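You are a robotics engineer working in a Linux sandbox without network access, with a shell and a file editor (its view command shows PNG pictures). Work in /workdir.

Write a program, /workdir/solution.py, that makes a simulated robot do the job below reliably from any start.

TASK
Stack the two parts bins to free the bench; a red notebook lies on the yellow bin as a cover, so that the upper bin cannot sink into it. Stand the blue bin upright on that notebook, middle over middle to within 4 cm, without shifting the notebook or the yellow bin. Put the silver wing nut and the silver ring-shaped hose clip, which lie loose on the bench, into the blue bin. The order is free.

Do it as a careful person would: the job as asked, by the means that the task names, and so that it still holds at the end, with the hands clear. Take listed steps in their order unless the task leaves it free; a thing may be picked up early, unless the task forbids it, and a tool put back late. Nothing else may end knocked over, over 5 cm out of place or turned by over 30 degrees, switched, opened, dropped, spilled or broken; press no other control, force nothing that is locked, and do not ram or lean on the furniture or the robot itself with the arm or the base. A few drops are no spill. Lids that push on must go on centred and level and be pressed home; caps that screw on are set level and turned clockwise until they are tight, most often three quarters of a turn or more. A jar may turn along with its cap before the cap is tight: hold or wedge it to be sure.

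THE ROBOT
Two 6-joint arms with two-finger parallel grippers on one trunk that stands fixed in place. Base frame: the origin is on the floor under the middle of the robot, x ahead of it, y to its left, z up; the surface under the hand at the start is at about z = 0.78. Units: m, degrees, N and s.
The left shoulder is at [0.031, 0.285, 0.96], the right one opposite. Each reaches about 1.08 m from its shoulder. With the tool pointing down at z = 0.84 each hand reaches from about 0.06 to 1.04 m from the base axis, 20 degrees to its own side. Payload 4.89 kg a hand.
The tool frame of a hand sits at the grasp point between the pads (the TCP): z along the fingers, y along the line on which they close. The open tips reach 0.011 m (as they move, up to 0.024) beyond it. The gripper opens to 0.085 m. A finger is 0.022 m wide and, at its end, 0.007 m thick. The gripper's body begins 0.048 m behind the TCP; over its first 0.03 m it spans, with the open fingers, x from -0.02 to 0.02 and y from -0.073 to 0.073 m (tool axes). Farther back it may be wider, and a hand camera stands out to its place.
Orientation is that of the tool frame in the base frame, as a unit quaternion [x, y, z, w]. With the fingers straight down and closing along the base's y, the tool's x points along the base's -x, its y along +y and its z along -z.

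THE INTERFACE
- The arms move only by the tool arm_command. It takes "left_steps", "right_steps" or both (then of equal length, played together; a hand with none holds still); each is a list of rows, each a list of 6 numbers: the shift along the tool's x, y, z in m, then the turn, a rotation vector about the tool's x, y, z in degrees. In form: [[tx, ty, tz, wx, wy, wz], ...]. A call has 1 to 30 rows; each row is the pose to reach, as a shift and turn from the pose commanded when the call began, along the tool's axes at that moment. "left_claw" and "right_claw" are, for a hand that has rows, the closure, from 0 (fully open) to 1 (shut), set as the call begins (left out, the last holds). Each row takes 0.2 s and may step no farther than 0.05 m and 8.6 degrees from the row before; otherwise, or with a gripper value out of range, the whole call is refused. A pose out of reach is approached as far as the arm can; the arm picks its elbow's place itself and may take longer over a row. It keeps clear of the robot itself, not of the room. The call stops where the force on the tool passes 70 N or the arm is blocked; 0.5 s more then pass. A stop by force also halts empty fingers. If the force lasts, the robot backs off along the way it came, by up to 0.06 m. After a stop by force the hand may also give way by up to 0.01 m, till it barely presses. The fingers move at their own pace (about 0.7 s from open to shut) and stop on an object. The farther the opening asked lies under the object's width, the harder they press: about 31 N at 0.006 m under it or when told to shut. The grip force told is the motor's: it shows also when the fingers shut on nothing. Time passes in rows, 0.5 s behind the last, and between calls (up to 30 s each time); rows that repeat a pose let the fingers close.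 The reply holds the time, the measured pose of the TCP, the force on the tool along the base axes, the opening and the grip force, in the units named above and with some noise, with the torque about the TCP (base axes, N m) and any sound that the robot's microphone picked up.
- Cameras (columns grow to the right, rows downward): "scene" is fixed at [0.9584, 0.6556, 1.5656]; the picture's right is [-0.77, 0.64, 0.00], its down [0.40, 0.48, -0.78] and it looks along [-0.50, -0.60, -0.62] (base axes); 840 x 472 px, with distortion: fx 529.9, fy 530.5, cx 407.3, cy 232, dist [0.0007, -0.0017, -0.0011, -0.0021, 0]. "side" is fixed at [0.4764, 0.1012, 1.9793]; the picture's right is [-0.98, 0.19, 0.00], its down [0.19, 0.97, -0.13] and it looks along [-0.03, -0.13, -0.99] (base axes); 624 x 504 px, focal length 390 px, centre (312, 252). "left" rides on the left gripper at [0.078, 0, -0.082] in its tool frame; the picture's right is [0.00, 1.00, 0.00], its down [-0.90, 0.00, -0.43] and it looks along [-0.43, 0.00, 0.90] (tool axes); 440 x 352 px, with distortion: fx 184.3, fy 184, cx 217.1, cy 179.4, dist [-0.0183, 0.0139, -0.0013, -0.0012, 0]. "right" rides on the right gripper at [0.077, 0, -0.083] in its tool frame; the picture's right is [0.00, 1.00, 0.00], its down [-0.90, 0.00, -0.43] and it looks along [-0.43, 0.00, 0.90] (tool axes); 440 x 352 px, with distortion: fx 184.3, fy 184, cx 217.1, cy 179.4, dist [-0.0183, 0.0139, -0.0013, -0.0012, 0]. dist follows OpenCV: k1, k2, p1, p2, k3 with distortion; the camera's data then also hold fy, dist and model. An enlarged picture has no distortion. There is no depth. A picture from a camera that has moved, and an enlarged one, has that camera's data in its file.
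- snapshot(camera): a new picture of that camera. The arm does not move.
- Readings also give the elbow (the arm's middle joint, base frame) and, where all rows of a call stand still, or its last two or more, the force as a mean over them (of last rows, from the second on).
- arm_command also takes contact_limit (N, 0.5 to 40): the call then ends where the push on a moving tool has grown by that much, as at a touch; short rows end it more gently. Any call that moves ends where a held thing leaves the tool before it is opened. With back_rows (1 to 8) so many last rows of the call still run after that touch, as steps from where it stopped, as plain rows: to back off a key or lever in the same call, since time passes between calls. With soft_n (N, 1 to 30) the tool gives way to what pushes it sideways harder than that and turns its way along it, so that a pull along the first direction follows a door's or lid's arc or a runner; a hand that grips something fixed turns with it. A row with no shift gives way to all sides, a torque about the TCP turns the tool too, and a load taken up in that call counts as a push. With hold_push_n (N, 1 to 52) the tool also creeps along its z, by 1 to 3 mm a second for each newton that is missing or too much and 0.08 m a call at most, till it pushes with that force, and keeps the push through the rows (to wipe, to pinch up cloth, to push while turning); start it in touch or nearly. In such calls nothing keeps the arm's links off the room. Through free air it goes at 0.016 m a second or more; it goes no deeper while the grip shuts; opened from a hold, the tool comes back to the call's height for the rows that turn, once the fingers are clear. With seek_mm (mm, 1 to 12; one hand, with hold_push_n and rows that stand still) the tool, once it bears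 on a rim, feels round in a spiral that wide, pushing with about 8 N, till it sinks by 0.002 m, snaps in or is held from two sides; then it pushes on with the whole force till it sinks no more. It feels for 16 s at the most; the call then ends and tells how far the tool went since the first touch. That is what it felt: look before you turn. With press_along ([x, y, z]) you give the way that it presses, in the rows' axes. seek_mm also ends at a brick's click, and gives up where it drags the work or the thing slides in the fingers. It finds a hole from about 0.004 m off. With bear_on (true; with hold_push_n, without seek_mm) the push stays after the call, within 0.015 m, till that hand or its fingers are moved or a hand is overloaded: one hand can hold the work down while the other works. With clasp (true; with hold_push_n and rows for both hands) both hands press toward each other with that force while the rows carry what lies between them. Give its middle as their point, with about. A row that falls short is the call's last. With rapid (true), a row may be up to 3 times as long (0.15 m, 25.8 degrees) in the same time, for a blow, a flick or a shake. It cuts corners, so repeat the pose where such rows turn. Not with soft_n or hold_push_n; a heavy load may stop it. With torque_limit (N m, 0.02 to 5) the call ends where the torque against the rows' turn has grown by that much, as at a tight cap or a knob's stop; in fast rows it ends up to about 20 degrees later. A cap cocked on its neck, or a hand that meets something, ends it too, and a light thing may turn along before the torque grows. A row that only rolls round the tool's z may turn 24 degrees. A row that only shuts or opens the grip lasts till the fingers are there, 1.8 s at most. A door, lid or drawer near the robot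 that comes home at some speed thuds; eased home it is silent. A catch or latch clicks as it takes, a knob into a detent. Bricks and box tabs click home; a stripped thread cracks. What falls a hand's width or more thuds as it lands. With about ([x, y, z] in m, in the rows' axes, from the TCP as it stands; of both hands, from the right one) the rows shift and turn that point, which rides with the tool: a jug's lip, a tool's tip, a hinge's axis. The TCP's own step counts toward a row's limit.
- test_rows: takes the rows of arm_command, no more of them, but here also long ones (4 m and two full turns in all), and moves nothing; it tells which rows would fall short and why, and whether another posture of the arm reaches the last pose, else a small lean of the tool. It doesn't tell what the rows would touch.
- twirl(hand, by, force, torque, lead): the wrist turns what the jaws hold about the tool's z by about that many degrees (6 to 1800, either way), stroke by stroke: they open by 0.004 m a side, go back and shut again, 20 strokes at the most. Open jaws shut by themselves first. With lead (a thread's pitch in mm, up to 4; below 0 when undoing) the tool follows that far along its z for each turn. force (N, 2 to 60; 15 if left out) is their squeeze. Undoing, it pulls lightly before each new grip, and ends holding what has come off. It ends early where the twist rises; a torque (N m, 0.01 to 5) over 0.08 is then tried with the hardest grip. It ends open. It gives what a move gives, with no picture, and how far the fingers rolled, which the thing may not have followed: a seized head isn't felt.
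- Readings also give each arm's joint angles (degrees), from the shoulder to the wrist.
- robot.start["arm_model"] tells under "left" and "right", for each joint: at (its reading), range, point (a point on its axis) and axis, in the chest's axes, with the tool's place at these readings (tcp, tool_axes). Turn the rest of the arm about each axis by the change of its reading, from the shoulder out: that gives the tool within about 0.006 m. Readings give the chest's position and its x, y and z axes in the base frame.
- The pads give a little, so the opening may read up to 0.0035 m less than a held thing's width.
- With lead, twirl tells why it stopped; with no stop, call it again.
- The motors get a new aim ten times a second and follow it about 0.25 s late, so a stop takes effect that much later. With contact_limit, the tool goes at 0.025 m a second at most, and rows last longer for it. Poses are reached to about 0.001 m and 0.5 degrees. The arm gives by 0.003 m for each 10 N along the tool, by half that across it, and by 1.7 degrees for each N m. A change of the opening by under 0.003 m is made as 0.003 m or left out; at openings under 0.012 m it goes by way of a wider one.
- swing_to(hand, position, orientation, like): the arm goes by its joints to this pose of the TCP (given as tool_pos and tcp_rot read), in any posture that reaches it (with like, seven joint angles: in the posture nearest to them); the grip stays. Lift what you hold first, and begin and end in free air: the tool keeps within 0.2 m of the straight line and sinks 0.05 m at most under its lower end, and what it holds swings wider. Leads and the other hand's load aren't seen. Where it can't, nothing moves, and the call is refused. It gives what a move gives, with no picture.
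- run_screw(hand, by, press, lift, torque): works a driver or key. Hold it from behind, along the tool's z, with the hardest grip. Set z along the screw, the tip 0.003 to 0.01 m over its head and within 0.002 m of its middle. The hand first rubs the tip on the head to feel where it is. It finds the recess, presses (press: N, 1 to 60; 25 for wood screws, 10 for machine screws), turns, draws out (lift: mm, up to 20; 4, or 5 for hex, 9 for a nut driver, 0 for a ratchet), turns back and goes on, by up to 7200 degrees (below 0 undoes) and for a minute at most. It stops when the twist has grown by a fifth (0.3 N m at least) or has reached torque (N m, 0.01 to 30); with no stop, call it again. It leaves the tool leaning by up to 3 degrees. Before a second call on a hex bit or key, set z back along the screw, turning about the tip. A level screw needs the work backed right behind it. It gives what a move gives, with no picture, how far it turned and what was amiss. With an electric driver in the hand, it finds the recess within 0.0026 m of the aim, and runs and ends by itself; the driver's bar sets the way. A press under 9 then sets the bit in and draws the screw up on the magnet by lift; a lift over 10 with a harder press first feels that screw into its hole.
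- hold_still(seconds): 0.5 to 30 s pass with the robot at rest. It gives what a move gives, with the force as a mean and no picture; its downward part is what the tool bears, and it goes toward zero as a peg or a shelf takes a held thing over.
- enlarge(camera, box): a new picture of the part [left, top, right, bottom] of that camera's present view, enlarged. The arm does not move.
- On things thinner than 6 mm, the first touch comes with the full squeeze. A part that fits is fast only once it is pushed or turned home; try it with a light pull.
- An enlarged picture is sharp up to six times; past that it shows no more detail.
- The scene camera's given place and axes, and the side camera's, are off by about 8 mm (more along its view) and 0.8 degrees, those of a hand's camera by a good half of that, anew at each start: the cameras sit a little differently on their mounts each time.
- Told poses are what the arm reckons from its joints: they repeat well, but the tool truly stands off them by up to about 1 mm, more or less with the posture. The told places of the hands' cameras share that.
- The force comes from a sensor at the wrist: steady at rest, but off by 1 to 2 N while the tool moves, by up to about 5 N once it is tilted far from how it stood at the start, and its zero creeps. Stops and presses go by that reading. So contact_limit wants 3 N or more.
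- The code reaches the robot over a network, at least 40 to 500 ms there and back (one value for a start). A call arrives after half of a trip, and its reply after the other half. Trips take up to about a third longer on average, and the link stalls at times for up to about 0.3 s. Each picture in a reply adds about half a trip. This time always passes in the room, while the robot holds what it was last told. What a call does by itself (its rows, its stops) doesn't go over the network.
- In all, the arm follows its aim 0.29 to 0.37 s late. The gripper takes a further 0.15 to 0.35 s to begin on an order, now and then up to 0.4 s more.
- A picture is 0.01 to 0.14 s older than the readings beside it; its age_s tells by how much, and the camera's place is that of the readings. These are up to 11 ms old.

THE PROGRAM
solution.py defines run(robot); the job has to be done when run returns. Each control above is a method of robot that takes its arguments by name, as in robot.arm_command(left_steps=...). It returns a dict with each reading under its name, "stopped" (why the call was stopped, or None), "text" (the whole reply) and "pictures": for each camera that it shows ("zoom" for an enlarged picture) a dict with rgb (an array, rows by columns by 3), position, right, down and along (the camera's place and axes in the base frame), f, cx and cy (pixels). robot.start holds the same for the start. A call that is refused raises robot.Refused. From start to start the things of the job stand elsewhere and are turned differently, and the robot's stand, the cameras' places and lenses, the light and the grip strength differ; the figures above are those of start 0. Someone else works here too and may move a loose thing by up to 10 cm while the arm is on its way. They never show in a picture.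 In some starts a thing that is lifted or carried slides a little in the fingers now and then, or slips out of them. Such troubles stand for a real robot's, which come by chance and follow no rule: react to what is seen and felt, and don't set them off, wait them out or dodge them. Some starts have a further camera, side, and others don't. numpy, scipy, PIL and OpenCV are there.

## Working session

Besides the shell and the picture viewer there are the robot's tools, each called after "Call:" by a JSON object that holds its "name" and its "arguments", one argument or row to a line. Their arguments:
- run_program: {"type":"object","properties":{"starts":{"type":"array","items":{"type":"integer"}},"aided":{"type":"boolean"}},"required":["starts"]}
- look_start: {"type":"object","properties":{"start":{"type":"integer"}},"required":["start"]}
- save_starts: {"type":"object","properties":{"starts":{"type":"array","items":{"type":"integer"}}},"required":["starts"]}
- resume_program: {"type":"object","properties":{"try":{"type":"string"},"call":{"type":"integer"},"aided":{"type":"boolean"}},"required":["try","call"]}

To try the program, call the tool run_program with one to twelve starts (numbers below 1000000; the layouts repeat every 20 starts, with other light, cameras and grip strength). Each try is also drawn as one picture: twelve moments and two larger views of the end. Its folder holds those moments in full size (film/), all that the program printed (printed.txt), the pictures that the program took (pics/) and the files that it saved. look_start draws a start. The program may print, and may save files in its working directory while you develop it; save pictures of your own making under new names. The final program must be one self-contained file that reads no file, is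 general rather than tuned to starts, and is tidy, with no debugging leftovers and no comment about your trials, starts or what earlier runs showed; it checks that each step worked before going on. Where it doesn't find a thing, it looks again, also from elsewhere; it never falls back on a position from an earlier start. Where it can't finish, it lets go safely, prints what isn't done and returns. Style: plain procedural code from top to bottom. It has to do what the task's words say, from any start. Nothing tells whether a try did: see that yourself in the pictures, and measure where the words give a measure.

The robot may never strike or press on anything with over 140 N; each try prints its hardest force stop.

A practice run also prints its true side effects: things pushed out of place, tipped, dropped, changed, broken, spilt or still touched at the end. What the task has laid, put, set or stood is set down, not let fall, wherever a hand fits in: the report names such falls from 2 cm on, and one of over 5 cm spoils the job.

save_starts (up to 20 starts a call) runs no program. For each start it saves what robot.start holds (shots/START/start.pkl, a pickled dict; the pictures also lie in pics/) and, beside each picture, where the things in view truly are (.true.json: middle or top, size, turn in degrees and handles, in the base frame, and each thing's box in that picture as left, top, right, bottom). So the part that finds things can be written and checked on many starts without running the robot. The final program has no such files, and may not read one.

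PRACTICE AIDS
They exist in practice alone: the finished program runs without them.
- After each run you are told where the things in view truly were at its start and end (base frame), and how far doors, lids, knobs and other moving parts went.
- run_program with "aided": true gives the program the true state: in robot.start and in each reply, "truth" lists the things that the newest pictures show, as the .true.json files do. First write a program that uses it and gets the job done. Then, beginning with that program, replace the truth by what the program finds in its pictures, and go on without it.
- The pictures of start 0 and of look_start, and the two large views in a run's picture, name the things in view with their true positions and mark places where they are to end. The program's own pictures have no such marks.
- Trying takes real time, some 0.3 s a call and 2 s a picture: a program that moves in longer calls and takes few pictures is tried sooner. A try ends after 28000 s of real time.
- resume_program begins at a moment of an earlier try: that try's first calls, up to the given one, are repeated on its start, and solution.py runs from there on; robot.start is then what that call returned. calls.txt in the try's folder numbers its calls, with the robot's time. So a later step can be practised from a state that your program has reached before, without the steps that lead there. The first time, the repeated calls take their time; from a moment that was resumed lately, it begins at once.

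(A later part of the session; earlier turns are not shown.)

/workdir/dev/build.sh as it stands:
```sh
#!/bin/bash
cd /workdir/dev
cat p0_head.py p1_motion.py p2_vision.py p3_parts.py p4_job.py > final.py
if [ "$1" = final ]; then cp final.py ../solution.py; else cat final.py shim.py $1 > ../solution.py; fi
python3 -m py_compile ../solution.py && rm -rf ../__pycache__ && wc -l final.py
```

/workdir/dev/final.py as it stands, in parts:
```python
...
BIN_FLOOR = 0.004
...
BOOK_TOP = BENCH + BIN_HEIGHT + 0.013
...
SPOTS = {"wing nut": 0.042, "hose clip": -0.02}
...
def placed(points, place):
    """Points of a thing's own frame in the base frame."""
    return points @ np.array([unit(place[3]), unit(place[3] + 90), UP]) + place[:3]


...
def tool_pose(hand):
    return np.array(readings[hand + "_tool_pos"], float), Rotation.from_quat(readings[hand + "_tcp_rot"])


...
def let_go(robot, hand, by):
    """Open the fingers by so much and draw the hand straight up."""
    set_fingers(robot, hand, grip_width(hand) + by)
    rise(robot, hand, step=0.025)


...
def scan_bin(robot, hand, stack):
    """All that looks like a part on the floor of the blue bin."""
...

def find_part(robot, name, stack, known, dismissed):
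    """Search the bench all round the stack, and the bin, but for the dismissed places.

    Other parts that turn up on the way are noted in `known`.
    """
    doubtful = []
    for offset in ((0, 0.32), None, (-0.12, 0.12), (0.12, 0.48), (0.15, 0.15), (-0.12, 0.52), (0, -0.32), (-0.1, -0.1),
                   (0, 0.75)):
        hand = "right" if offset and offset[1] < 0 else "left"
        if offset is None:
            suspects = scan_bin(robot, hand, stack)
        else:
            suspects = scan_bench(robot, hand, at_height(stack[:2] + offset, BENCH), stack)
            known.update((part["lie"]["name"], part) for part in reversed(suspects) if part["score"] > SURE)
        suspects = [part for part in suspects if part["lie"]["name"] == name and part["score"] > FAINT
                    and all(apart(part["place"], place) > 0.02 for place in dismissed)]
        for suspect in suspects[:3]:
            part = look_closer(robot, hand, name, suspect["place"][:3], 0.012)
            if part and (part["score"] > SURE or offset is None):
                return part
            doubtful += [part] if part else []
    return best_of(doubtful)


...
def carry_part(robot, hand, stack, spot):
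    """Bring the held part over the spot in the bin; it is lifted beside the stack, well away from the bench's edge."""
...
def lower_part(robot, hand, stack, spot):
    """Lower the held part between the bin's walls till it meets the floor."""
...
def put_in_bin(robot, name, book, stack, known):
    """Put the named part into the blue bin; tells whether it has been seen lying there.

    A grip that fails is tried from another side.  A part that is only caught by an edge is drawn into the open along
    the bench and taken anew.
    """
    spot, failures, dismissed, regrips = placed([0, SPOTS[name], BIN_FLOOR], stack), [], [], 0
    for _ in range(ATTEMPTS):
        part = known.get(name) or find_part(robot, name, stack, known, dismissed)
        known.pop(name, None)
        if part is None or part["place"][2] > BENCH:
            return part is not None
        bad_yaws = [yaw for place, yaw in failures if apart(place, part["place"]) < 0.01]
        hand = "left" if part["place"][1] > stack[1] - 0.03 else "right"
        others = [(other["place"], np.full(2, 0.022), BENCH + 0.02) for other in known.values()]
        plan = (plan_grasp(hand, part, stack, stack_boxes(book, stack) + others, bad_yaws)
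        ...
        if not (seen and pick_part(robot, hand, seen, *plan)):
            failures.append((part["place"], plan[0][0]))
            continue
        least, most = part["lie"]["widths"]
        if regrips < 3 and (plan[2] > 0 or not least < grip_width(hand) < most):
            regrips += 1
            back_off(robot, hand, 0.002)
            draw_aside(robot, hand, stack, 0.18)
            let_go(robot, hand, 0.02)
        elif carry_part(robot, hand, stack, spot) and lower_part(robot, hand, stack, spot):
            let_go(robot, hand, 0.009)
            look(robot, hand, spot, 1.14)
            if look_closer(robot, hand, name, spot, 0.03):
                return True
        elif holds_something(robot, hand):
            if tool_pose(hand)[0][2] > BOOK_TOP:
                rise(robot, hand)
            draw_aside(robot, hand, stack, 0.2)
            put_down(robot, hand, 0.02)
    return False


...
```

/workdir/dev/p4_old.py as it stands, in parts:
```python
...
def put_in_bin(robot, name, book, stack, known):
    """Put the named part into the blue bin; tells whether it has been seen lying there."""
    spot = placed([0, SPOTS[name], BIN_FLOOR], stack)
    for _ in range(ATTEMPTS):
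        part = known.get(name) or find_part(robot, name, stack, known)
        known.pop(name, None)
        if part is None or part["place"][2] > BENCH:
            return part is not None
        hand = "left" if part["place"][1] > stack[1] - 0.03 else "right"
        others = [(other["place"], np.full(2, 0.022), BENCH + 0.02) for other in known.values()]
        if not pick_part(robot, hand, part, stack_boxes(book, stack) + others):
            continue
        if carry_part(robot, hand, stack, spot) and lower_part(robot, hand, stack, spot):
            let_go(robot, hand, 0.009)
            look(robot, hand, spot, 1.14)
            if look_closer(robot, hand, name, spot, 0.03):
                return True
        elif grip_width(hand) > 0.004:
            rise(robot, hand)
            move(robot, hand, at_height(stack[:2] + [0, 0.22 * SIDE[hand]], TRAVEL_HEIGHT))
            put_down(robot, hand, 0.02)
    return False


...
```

```bash
cd /workdir/dev && python3 - <<'E'
def rep(f,*pairs):
    s=open(f).read()
    for a,b in pairs:
        assert s.count(a)==1,(f,a)
        s=s.replace(a,b)
    open(f,'w').write(s)
rep('p4_job.py',
('''def find_part(robot, name, stack, known, dismissed):
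    """Search the bench all round the stack, and the bin, but for the dismissed places.

    Other parts that turn up on the way are noted in `known`.
    """''','''def find_part(robot, name, stack, known, dismissed, lifted):
    """Search the bench all round the stack, but for the dismissed places, and the bin once the part has been lifted.

    Other parts that turn up on the way are noted in `known`.
    """'''),
('''            suspects = scan_bin(robot, hand, stack)
''','''            suspects = scan_bin(robot, hand, stack) if lifted else []
'''),
('''    spot, failures, dismissed, regrips = placed([0, SPOTS[name], BIN_FLOOR], stack), [], [], 0
''','''    spot = placed([0, SPOTS[name], BIN_FLOOR], stack)
    failures, dismissed, regrips, lifted = [], [], 0, False
'''),
('find_part(robot, name, stack, known, dismissed)\n        known.pop','find_part(robot, name, stack, known, dismissed, lifted)\n        known.pop'),
('''            let_go(robot, hand, 0.02)
        elif carry_part(robot, hand, stack, spot) and lower_part(robot, hand, stack, spot):
''','''            let_go(robot, hand, 0.02)
            continue
        over_spot = carry_part(robot, hand, stack, spot)
        lifted = lifted or tool_pose(hand)[0][2] > BOOK_TOP
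        if over_spot and lower_part(robot, hand, stack, spot):
'''))
E
./build.sh final; awk 'length>120{print FILENAME":"FNR": "length": "$0}' final.py; md5sum ../solution.py
```

```text
1089 final.py
29a6c1e75cdf1fd1929149ec9379a784  ../solution.py
```

Call:
{"name": "run_program", "arguments": {
  "starts": [1000,2001,3002,4003,5004,6005,7006,8007,9008,10009],
  "aided": false
}}

```text
start 1000: the program ran to its end; ended at 180 s after 80 calls; force stops 0; side effects: none; picture: runs/026_start1000/film.png
truly, at the start (base frame, m): bin of washers middle [0.615, -0.291, 0.842], turned -125.0 degrees; notebook middle [0.63, 0.05, 0.911], turned -90.0 degrees; wing nut middle [0.493, 0.428, 0.79], turned -142.0 degrees; hose clip middle [0.555, 0.26, 0.786], turned -25.0 degrees; washer middle [0.536, -0.233, 0.785], turned -63.0 degrees; washer middle [0.522, -0.253, 0.785], turned 106.0 degrees; washer middle [0.546, -0.255, 0.785], turned 24.0 degrees; washer middle [0.507, -0.274, 0.785], turned -20.0 degrees; washer middle [0.553, -0.209, 0.785], turned 65.0 degrees; washer middle [0.56, -0.232, 0.785], turned 31.0 degrees; washer middle [0.532, -0.275, 0.785], turned -156.0 degrees; washer middle [0.571, -0.254, 0.785], turned 171.0 degrees; washer middle [0.577, -0.211, 0.785], turned -176.0 degrees; washer middle [0.567, -0.189, 0.785], turned -139.0 degrees; washer middle [0.531, -0.3, 0.785], turned 0.0 degrees; washer middle [0.585, -0.235, 0.785], turned -72.0 degrees
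truly, at the end (base frame, m): bin of washers middle [0.632, 0.046, 0.98], turned -90.0 degrees; notebook middle [0.63, 0.05, 0.911], turned -90.0 degrees; wing nut middle [0.675, 0.045, 0.931], turned 179.0 degrees; hose clip middle [0.609, 0.045, 0.929], turned -84.0 degrees
truly, parts that move: clamp lever turns from 0 (shut) to 75 (open) degrees: 0 at the start, 0 to 0 on the way, 0 at the end; front hold-down finger turns from 0 (shut) to 80 (open) degrees: 0 at the start, 0 to 0 on the way, 0 at the end; black star knob turns from 0 (shut) to 270 (open) degrees: 0 at the start, 0 to 0 on the way, 0 at the end; front probe tip slides from 0 (shut) to 4 (open) mm: 3.2 at the start, 3.2 to 3.2 on the way, 3.2 at the end
Done: the blue bin stands on the notebook, with the wing nut and the hose clip in it.

start 2001: the program ran to its end; ended at 186 s after 81 calls; force stops 0; side effects: none; picture: runs/026_start2001/film.png
truly, at the start (base frame, m): bin of washers middle [0.646, -0.259, 0.842], turned -11.0 degrees; notebook middle [0.63, 0.05, 0.911], turned -90.0 degrees; wing nut middle [0.588, 0.175, 0.79], turned 85.0 degrees; hose clip middle [0.61, 0.308, 0.786], turned 121.0 degrees; bolt middle [0.551, 0.089, 0.793], turned -90.0 degrees; bolt middle [0.529, 0.089, 0.793], turned 90.0 degrees; washer middle [0.607, -0.31, 0.785], turned 42.0 degrees; washer middle [0.589, -0.327, 0.785], turned -61.0 degrees; bin of fixture bolts middle [0.63, 0.05, 0.842], turned -90.0 degrees; bottle cap middle [0.9, 0.406, 1.0], turned -60.0 degrees; washer middle [0.631, -0.315, 0.785], turned -74.0 degrees; washer middle [0.573, -0.345, 0.785], turned -24.0 degrees; washer middle [0.615, -0.333, 0.785], turned 146.0 degrees; washer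 middle [0.597, -0.35, 0.785], turned 179.0 degrees; bolt middle [0.529, 0.029, 0.793], turned 90.0 degrees; washer middle [0.642, -0.337, 0.785], turned 139.0 degrees
truly, at the end (base frame, m): bin of washers middle [0.63, 0.051, 0.98], turned -90.0 degrees; notebook middle [0.63, 0.05, 0.911], turned -90.0 degrees; wing nut middle [0.667, 0.051, 0.931], turned 179.0 degrees; hose clip middle [0.616, 0.05, 0.928], turned 86.0 degrees; washer middle [0.532, 0.105, 0.923], turned -103.0 degrees
truly, parts that move: clamp lever turns from 0 (shut) to 75 (open) degrees: 0 at the start, 0 to 0 on the way, 0 at the end; black star knob turns from 0 (shut) to 270 (open) degrees: 0 at the start, 0 to 0 on the way, 0 at the end; front hold-down finger turns from 0 (shut) to 80 (open) degrees: 0 at the start, 0 to 0 on the way, 0 at the end; front probe tip slides from 0 (shut) to 4 (open) mm: 3.2 at the start, 3.2 to 3.2 on the way, 3.2 at the end; brass thumb screw turns from 0 (shut) to 360 (open) degrees: 0 at the start, 0 to 0 on the way, 0 at the end
Done: the blue bin stands on the notebook, with the wing nut and the hose clip in it.

start 3002: the program ran to its end; ended at 282 s after 117 calls; force stops 0; side effects: none; picture: runs/026_start3002/film.png
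truly, at the start (base frame, m): bin of washers middle [0.595, -0.472, 0.842], turned 59.0 degrees; notebook middle [0.63, 0.0, 0.911], turned -90.0 degrees; wing nut middle [0.614, 0.11, 0.79], turned 15.0 degrees; hose clip middle [0.534, 0.15, 0.786], turned -58.0 degrees; clamp lever middle [0.874, -0.445, 0.954], turned to 0.0 degrees (shut 0.0, open 75.0); brass thumb screw middle [0.886, -0.453, 0.921], turned to 0.0 degrees (shut 0.0, open 360.0); front hold-down finger middle [0.946, -0.47, 1.019], turned to 0.0 degrees (shut 0.0, open 80.0); black star knob middle [0.919, -0.427, 0.96], turned to 0.0 degrees (shut 0.0, open 270.0); washer middle [0.642, -0.505, 0.785], turned -4.0 degrees; washer middle [0.629, -0.526, 0.785], turned 112.0 degrees; washer middle [0.666, -0.503, 0.785], turned -152.0 degrees; washer middle [0.654, -0.527, 0.785], turned -145.0 degrees; washer middle [0.679, -0.482, 0.785], turned 29.0 degrees; washer middle [0.678, -0.457, 0.785], turned -176.0 degrees; washer middle [0.638, -0.549, 0.785], turned 9.0 degrees; washer middle [0.678, -0.524, 0.785], turned 122.0 degrees
truly, at the end (base frame, m): bin of washers middle [0.633, -0.002, 0.98], turned 90.0 degrees; notebook middle [0.63, 0.0, 0.911], turned -90.0 degrees; wing nut middle [0.594, -0.003, 0.931], turned 179.0 degrees; hose clip middle [0.654, -0.003, 0.928], turned -109.0 degrees
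truly, parts that move: clamp lever turns from 0 (shut) to 75 (open) degrees: 0 at the start, 0 to 0 on the way, 0 at the end; brass thumb screw turns from 0 (shut) to 360 (open) degrees: 0 at the start, 0 to 0 on the way, 0 at the end; front hold-down finger turns from 0 (shut) to 80 (open) degrees: 0 at the start, 0 to 0 on the way, 0 at the end; black star knob turns from 0 (shut) to 270 (open) degrees: 0 at the start, 0 to 0 on the way, 0 at the end
Done: the blue bin stands on the notebook, with the wing nut and the hose clip in it.

start 4003: the program ran to its end; ended at 195 s after 81 calls; force stops 0; side effects: none; picture: runs/026_start4003/film.png
truly, at the start (base frame, m): bin of washers middle [0.658, -0.415, 0.842], turned -42.0 degrees; notebook middle [0.63, 0.0, 0.911], turned -90.0 degrees; wing nut middle [0.557, 0.114, 0.79], turned 36.0 degrees; hose clip middle [0.658, 0.361, 0.786], turned 57.0 degrees; bolt middle [0.53, 0.039, 0.793], turned 90.0 degrees; bin of fixture bolts middle [0.63, 0.0, 0.842], turned -90.0 degrees; bolt middle [0.659, 0.039, 0.793], turned -90.0 degrees; bolt middle [0.551, -0.021, 0.793], turned -90.0 degrees; washer middle [0.574, -0.443, 0.785], turned -92.0 degrees; washer middle [0.598, -0.439, 0.785], turned 11.0 degrees; bolt middle [0.529, -0.021, 0.793], turned 90.0 degrees; clamp lever middle [0.874, -0.445, 0.954], turned to 0.0 degrees (shut 0.0, open 75.0); washer middle [0.551, -0.451, 0.785], turned -55.0 degrees
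truly, at the end (base frame, m): bin of washers middle [0.631, 0.001, 0.98], turned -90.0 degrees; notebook middle [0.63, 0.0, 0.911], turned -90.0 degrees; wing nut middle [0.667, 0.002, 0.931], turned 179.0 degrees; hose clip middle [0.615, 0.0, 0.928], turned 88.0 degrees
truly, parts that move: clamp lever turns from 0 (shut) to 75 (open) degrees: 0 at the start, 0 to 0 on the way, 0 at the end; front hold-down finger turns from 0 (shut) to 80 (open) degrees: 0 at the start, 0 to 0 on the way, 0 at the end; black star knob turns from 0 (shut) to 270 (open) degrees: 0 at the start, 0 to 0 on the way, 0 at the end; front probe tip slides from 0 (shut) to 4 (open) mm: 3.2 at the start, 3.2 to 3.2 on the way, 3.2 at the end; brass thumb screw turns from 0 (shut) to 360 (open) degrees: 0 at the start, 0 to 0 on the way, 0 at the end
Done: the blue bin stands on the notebook, with the wing nut and the hose clip in it.

start 5004: the program ran to its end; ended at 268 s after 94 calls; force stops 0; side effects: none; picture: runs/026_start5004/film.png
truly, at the start (base frame, m): bin of washers middle [0.697, -0.234, 0.842], turned -116.0 degrees; notebook middle [0.63, 0.05, 0.911], turned -90.0 degrees; wing nut middle [0.661, 0.451, 0.79], turned 137.0 degrees; hose clip middle [0.566, 0.363, 0.786], turned 23.0 degrees; bolt middle [0.529, 0.029, 0.793], turned 90.0 degrees; bolt middle [0.551, 0.029, 0.793], turned -90.0 degrees; bottle cap middle [0.82, 0.46, 1.0], turned -60.0 degrees; bin of fixture bolts middle [0.63, 0.05, 0.842], turned -90.0 degrees; washer middle [0.609, -0.19, 0.785], turned -53.0 degrees; washer middle [0.622, -0.163, 0.785], turned 74.0 degrees; washer middle [0.599, -0.212, 0.785], turned 115.0 degrees; washer middle [0.632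, -0.141, 0.785], turned -129.0 degrees; washer middle [0.587, -0.235, 0.785], turned -10.0 degrees
truly, at the end (base frame, m): bin of washers middle [0.63, 0.051, 0.98], turned -90.0 degrees; notebook middle [0.63, 0.05, 0.911], turned -90.0 degrees; wing nut middle [0.671, 0.051, 0.931], turned -180.0 degrees; hose clip middle [0.613, 0.05, 0.928], turned 72.0 degrees; bottle cap middle [0.82, 0.46, 1.0], turned -60.0 degrees; washer middle [0.531, 0.107, 0.923], turned -103.0 degrees
truly, parts that move: clamp lever turns from 0 (shut) to 75 (open) degrees: 0 at the start, 0 to 0 on the way, 0 at the end; black star knob turns from 0 (shut) to 270 (open) degrees: 0 at the start, 0 to 0 on the way, 0 at the end; front probe tip slides from 0 (shut) to 4 (open) mm: 3.2 at the start, 3.2 to 3.2 on the way, 3.2 at the end; front hold-down finger turns from 0 (shut) to 80 (open) degrees: 0 at the start, 0 to 0 on the way, 0 at the end; left probe tip slides from 0 (shut) to 4 (open) mm: 3 at the start, 3 to 3 on the way, 3 at the end
Done: the blue bin stands on the notebook, with the wing nut and the hose clip in it.

start 6005: the program ran to its end; ended at 197 s after 84 calls; force stops 0; side effects: none; picture: runs/026_start6005/film.png
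truly, at the start (base frame, m): bin of washers middle [0.717, -0.317, 0.842], turned 100.0 degrees; notebook middle [0.68, 0.0, 0.911], turned -90.0 degrees; wing nut middle [0.561, 0.152, 0.79], turned -33.0 degrees; hose clip middle [0.641, 0.279, 0.786], turned 80.0 degrees; bolt middle [0.601, 0.039, 0.793], turned -90.0 degrees
truly, at the end (base frame, m): bin of washers middle [0.675, -0.002, 0.98], turned 90.0 degrees; notebook middle [0.68, 0.0, 0.911], turned -90.0 degrees; wing nut middle [0.636, -0.004, 0.931], turned 180.0 degrees; hose clip middle [0.692, -0.002, 0.928], turned -105.0 degrees
truly, parts that move: clamp lever turns from 0 (shut) to 75 (open) degrees: 0 at the start, 0 to 0 on the way, 0 at the end; black star knob turns from 0 (shut) to 270 (open) degrees: 0 at the start, 0 to 0 on the way, 0 at the end; front hold-down finger turns from 0 (shut) to 80 (open) degrees: 0 at the start, 0 to 0 on the way, 0 at the end; front probe tip slides from 0 (shut) to 4 (open) mm: 3.2 at the start, 3.2 to 3.2 on the way, 3.2 at the end; brass thumb screw turns from 0 (shut) to 360 (open) degrees: 0 at the start, 0 to 0 on the way, 0 at the end
Done: the blue bin stands on the notebook, with the wing nut and the hose clip in it.

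start 7006: the program ran to its end; ended at 194 s after 81 calls; force stops 0; side effects: none; picture: runs/026_start7006/film.png
truly, at the start (base frame, m): bin of washers middle [0.649, -0.537, 0.842], turned -98.0 degrees; notebook middle [0.68, -0.05, 0.911], turned -90.0 degrees; wing nut middle [0.539, 0.094, 0.79], turned -100.0 degrees; hose clip middle [0.682, 0.342, 0.786], turned -139.0 degrees; bolt middle [0.601, -0.011, 0.793], turned -90.0 degrees; bolt middle [0.623, -0.011, 0.793], turned -90.0 degrees; bolt middle [0.601, -0.071, 0.793], turned -90.0 degrees; bin of fixture bolts middle [0.68, -0.05, 0.842], turned -90.0 degrees; bolt middle [0.623, -0.071, 0.793], turned 90.0 degrees
truly, at the end (base frame, m): bin of washers middle [0.681, -0.052, 0.98], turned -90.0 degrees; notebook middle [0.68, -0.05, 0.911], turned -90.0 degrees; wing nut middle [0.727, -0.053, 0.931], turned 179.0 degrees; hose clip middle [0.659, -0.053, 0.929], turned -88.0 degrees
truly, parts that move: clamp lever turns from 0 (shut) to 75 (open) degrees: 0 at the start, 0 to 0 on the way, 0 at the end; front hold-down finger turns from 0 (shut) to 80 (open) degrees: 0 at the start, 0 to 0 on the way, 0 at the end; black star knob turns from 0 (shut) to 270 (open) degrees: 0 at the start, 0 to 0 on the way, 0 at the end; brass thumb screw turns from 0 (shut) to 360 (open) degrees: 0 at the start, 0 to 0 on the way, 0 at the end
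Done: the blue bin stands on the notebook, with the wing nut and the hose clip in it.

start 8007: the program ran to its end; ended at 459 s after 169 calls; force stops 0; side effects: none; picture: runs/026_start8007/film.png
truly, at the start (base frame, m): bin of washers middle [0.643, -0.515, 0.842], turned -57.0 degrees; notebook middle [0.68, -0.05, 0.911], turned -90.0 degrees; wing nut middle [0.729, 0.051, 0.79], turned -2.0 degrees; hose clip middle [0.546, 0.383, 0.786], turned -93.0 degrees
truly, at the end (base frame, m): bin of washers middle [0.686, -0.05, 0.98], turned -90.0 degrees; notebook middle [0.68, -0.05, 0.911], turned -90.0 degrees; wing nut middle [0.729, -0.051, 0.931], turned -1.0 degrees; hose clip middle [0.661, -0.051, 0.928], turned 100.0 degrees
truly, parts that move: clamp lever turns from 0 (shut) to 75 (open) degrees: 0 at the start, 0 to 0 on the way, 0 at the end; front hold-down finger turns from 0 (shut) to 80 (open) degrees: 0 at the start, 0 to 0 on the way, 0 at the end; black star knob turns from 0 (shut) to 270 (open) degrees: 0 at the start, 0 to 0 on the way, 0 at the end; front probe tip slides from 0 (shut) to 4 (open) mm: 3.2 at the start, 3.2 to 3.2 on the way, 3.2 at the end; brass thumb screw turns from 0 (shut) to 360 (open) degrees: 0 at the start, 0 to 0 on the way, 0 at the end
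Done: the blue bin stands on the notebook, with the wing nut and the hose clip in it.

start 9008: the program ran to its end; ended at 171 s after 80 calls; force stops 0; side effects: none; picture: runs/026_start9008/film.png
truly, at the start (base frame, m): bin of washers middle [0.544, -0.51, 0.842], turned -122.0 degrees; notebook middle [0.58, 0.0, 0.911], turned -90.0 degrees; wing nut middle [0.651, 0.393, 0.79], turned -72.0 degrees; hose clip middle [0.503, 0.384, 0.786], turned -21.0 degrees; washer middle [0.49, -0.411, 0.785], turned -136.0 degrees; clamp lever middle [0.824, -0.445, 0.954], turned to 0.0 degrees (shut 0.0, open 75.0); washer middle [0.502, -0.432, 0.785], turned -173.0 degrees; washer middle [0.478, -0.431, 0.785], turned 68.0 degrees; washer middle [0.511, -0.455, 0.785], turned -69.0 degrees; washer middle [0.486, -0.454, 0.785], turned 34.0 degrees; washer middle [0.462, -0.456, 0.785], turned -60.0 degrees; bin of fixture bolts middle [0.58, 0.0, 0.842], turned -90.0 degrees; washer middle [0.498, -0.476, 0.785], turned 174.0 degrees; washer middle [0.473, -0.478, 0.785], turned 27.0 degrees; washer middle [0.449, -0.477, 0.785], turned 109.0 degrees; washer middle [0.46, -0.499, 0.785], turned -153.0 degrees
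truly, at the end (base frame, m): bin of washers middle [0.582, -0.002, 0.98], turned -90.0 degrees; notebook middle [0.58, 0.0, 0.911], turned -90.0 degrees; wing nut middle [0.625, -0.002, 0.931], turned -1.0 degrees; hose clip middle [0.557, -0.001, 0.929], turned -96.0 degrees; clamp lever middle [0.824, -0.445, 0.954], turned to 0.0 degrees (shut 0.0, open 75.0)
truly, parts that move: clamp lever turns from 0 (shut) to 75 (open) degrees: 0 at the start, 0 to 0 on the way, 0 at the end; black star knob turns from 0 (shut) to 270 (open) degrees: 0 at the start, 0 to 0 on the way, 0 at the end; front hold-down finger turns from 0 (shut) to 80 (open) degrees: 0 at the start, 0 to 0 on the way, 0 at the end; front probe tip slides from 0 (shut) to 4 (open) mm: 3.2 at the start, 3.2 to 3.2 on the way, 3.2 at the end
Done: the blue bin stands on the notebook, with the wing nut and the hose clip in it.

start 10009: the program ran to its end; ended at 199 s after 82 calls; force stops 0; side effects: none; picture: runs/026_start10009/film.png
truly, at the start (base frame, m): bin of washers middle [0.561, -0.42, 0.842], turned 154.0 degrees; notebook middle [0.63, 0.0, 0.911], turned -90.0 degrees; wing nut middle [0.471, 0.273, 0.79], turned -82.0 degrees; hose clip middle [0.582, 0.342, 0.786], turned 50.0 degrees; washer middle [0.538, -0.339, 0.785], turned -80.0 degrees; washer middle [0.56, -0.311, 0.785], turned -100.0 degrees; washer middle [0.563, -0.335, 0.785], turned 124.0 degrees; washer middle [0.583, -0.322, 0.785], turned 25.0 degrees; washer middle [0.585, -0.346, 0.785], turned -57.0 degrees; washer middle [0.59, -0.37, 0.785], turned 91.0 degrees; washer middle [0.605, -0.332, 0.785], turned -143.0 degrees; washer middle [0.61, -0.356, 0.785], turned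 -49.0 degrees; washer middle [0.612, -0.381, 0.785], turned -153.0 degrees; bolt middle [0.53, 0.039, 0.793], turned 90.0 degrees; bolt middle [0.551, 0.039, 0.793], turned -90.0 degrees; washer middle [0.632, -0.345, 0.785], turned -16.0 degrees
truly, at the end (base frame, m): bin of washers middle [0.629, 0.003, 0.98], turned 90.0 degrees; notebook middle [0.63, 0.0, 0.911], turned -90.0 degrees; wing nut middle [0.589, 0.004, 0.931], turned -180.0 degrees; hose clip middle [0.646, 0.005, 0.928], turned -101.0 degrees
truly, parts that move: clamp lever turns from 0 (shut) to 75 (open) degrees: 0 at the start, 0 to 0 on the way, 0 at the end
Done: the blue bin stands on the notebook, with the wing nut and the hose clip in it.
```

```bash
cd /workdir && md5sum solution.py && wc -l solution.py && ls runs | tail -15 && ls runs/026_start8007* | head -30
```

```text
29a6c1e75cdf1fd1929149ec9379a784  solution.py
1089 solution.py
025_start59
025_start60
025_start63
025_start64
025_start66
026_start1000
026_start10009
026_start2001
026_start3002
026_start4003
026_start5004
026_start6005
026_start7006
026_start8007
026_start9008
calls.txt
film
film.png
pics
printed.txt
solution.py
```

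View /workdir/runs/026_start8007/film.png

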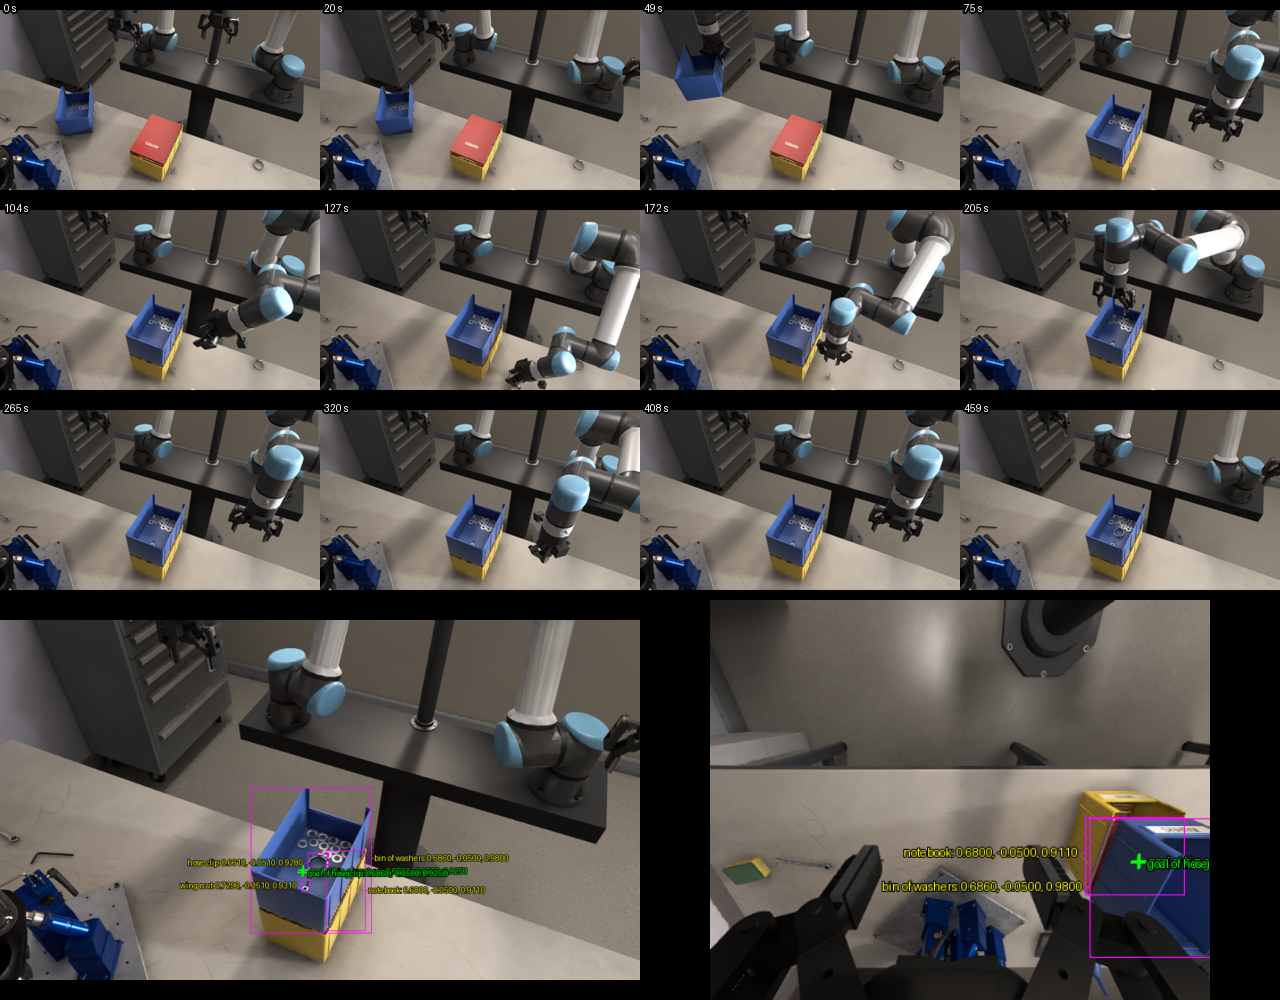

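```bash
cd /workdir && cat runs/026_start8007/printed.txt; cut -c1-220 runs/026_start8007/calls.txt | head -180
```

```text
Done: the blue bin stands on the notebook, with the wing nut and the hose clip in it.
1 3.2 s arm_command
2 5.1 s arm_command
3 5.3 s snapshot
4 8.3 s arm_command
5 12.4 s arm_command
6 12.6 s snapshot
7 17.1 s arm_command
8 19.8 s arm_command
9 20.0 s snapshot
10 23.3 s arm_command
11 23.6 s snapshot
12 25.9 s arm_command
13 32.5 s arm_command
14 32.7 s snapshot
15 34.9 s arm_command
16 36.4 s arm_command
17 40.3 s arm_command
18 42.2 s arm_command
19 43.5 s arm_command
20 45.0 s arm_command
21 48.9 s arm_command
22 53.6 s arm_command
23 59.3 s arm_command
24 61.2 s arm_command
25 63.1 s arm_command
26 67.0 s arm_command
27 71.1 s arm_command
28 71.3 s snapshot
29 75.1 s arm_command
30 75.3 s snapshot
31 75.8 s enlarge
32 79.7 s enlarge
33 82.9 s enlarge
34 88.5 s enlarge
35 98.0 s enlarge
36 104.4 s arm_command
37 112.6 s arm_command
38 112.9 s enlarge
39 117.1 s arm_command
40 117.3 s enlarge
41 119.4 s arm_command
42 121.3 s arm_command
43 123.8 s arm_command
44 124.9 s arm_command
45 126.6 s arm_command
46 128.5 s arm_command
47 132.4 s arm_command
48 137.7 s arm_command
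49 137.9 s snapshot
50 138.4 s enlarge
51 142.9 s enlarge
52 147.3 s enlarge
53 153.1 s enlarge
54 161.6 s enlarge
55 164.7 s arm_command
56 172.1 s arm_command
57 172.4 s enlarge
58 176.7 s arm_command
59 176.9 s enlarge
60 179.0 s arm_command
61 180.9 s arm_command
62 182.8 s arm_command
63 184.1 s arm_command
64 185.4 s arm_command
65 186.5 s arm_command
66 189.7 s arm_command
67 192.2 s arm_command
68 192.4 s snapshot
69 194.3 s arm_command
70 198.0 s arm_command
71 199.3 s arm_command
72 201.0 s arm_command
73 203.5 s arm_command
74 205.5 s arm_command
75 205.7 s snapshot
76 206.2 s enlarge
77 210.7 s arm_command
78 218.2 s arm_command
79 218.5 s enlarge
80 222.8 s arm_command
81 223.0 s enlarge
82 225.1 s arm_command
83 226.9 s arm_command
84 229.5 s arm_command
85 230.8 s arm_command
86 234.1 s arm_command
87 236.3 s arm_command
88 237.6 s arm_command
89 239.1 s arm_command
90 241.0 s arm_command
91 241.2 s snapshot
92 241.7 s enlarge
93 245.8 s enlarge
94 248.0 s enlarge
95 254.8 s enlarge
96 265.4 s enlarge
97 269.3 s arm_command
98 269.6 s snapshot
99 270.1 s enlarge
100 277.9 s enlarge
101 283.7 s arm_command
102 284.0 s snapshot
103 284.5 s enlarge
104 285.6 s enlarge
105 286.3 s enlarge
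106 288.7 s enlarge
107 292.9 s enlarge
108 296.2 s arm_command
109 303.7 s arm_command
110 303.9 s enlarge
111 308.2 s arm_command
112 308.4 s enlarge
113 310.5 s arm_command
114 312.4 s arm_command
115 314.9 s arm_command
116 316.5 s arm_command
117 317.8 s arm_command
118 320.3 s arm_command
119 322.7 s arm_command
120 322.9 s snapshot
121 323.5 s enlarge
122 326.9 s enlarge
123 328.8 s enlarge
124 337.9 s enlarge
125 349.8 s enlarge
126 353.1 s arm_command
127 360.6 s arm_command
128 360.8 s enlarge
129 365.1 s arm_command
130 365.3 s enlarge
131 367.4 s arm_command
132 369.3 s arm_command
133 371.8 s arm_command
134 373.1 s arm_command
135 375.7 s arm_command
136 377.9 s arm_command
137 379.2 s arm_command
138 380.7 s arm_command
139 382.4 s arm_command
140 382.6 s snapshot
141 383.2 s enlarge
142 387.3 s enlarge
143 389.1 s enlarge
144 398.6 s enlarge
145 408.0 s enlarge
146 411.0 s arm_command
147 418.5 s arm_command
148 418.8 s enlarge
149 423.0 s arm_command
150 423.3 s enlarge
151 425.3 s arm_command
152 427.2 s arm_command
153 429.8 s arm_command
154 431.1 s arm_command
155 433.0 s arm_command
156 436.1 s arm_command
157 438.6 s arm_command
158 438.9 s snapshot
159 440.7 s arm_command
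160 444.4 s arm_command
161 445.8 s arm_command
162 447.3 s arm_command
163 449.8 s arm_command
164 451.7 s arm_command
165 452.0 s snapshot
166 452.5 s enlarge
167 454.1 s arm_command
168 454.3 s snapshot
169 459.1 s arm_command
```

```bash
cd /workdir && ls runs/026_start8007/pics | grep png | tr '\n' ' '; echo; ls runs/026_start8007/film; sed -n '/^def run/,$p' solution.py | head -80
```

```text
000_left.png 000_right.png 000_scene.png 000_side.png 004_right.png 008_left.png 012_right.png 014_right.png 019_right.png 037_left.png 040_left.png 041_zoom.png 042_zoom.png 043_zoom.png 045_zoom.png 047_zoom.png 053_zoom.png 055_zoom.png 067_left.png 068_zoom.png 069_zoom.png 070_zoom.png 072_zoom.png 073_zoom.png 078_zoom.png 080_zoom.png 090_left.png 099_left.png 100_zoom.png 104_zoom.png 106_zoom.png 117_left.png 118_zoom.png 119_zoom.png 121_zoom.png 122_zoom.png 123_zoom.png 126_left.png 127_zoom.png 128_zoom.png 131_left.png 132_zoom.png 133_zoom.png 134_zoom.png 135_zoom.png 136_zoom.png 140_zoom.png 142_zoom.png 151_left.png 152_zoom.png 153_zoom.png 154_zoom.png 155_zoom.png 157_zoom.png 161_zoom.png 163_zoom.png 174_left.png 175_zoom.png 176_zoom.png 177_zoom.png 178_zoom.png 179_zoom.png 183_zoom.png 185_zoom.png 194_left.png 201_left.png 202_zoom.png 205_left.png 
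00_0s.png
01_20s.png
02_49s.png
03_75s.png
04_104s.png
05_127s.png
06_172s.png
07_205s.png
08_265s.png
09_320s.png
10_408s.png
11_459s.png
def run(robot):
    readings.update(robot.start)
    mounts.clear()
    undone = {"blue bin": "standing on the middle of the notebook", **{name: "lying in the blue bin" for name in SPOTS}}
    try:
        do_job(robot, undone)
    except robot.Refused as refusal:
        print("The robot refused a call:", refusal)
        for hand in SIDE:
            if readings[hand + "_finger_force"] > 10 and grip_width(hand) > 0.0015:
                put_down(robot, hand, 0.02)
    for hand in SIDE:
        park(robot, hand)
    for thing, state in undone.items():
        print(f"Not done: the {thing} has not been seen {state}.")
    if not undone:
        print("Done: the blue bin stands on the notebook, with the wing nut and the hose clip in it.")
```

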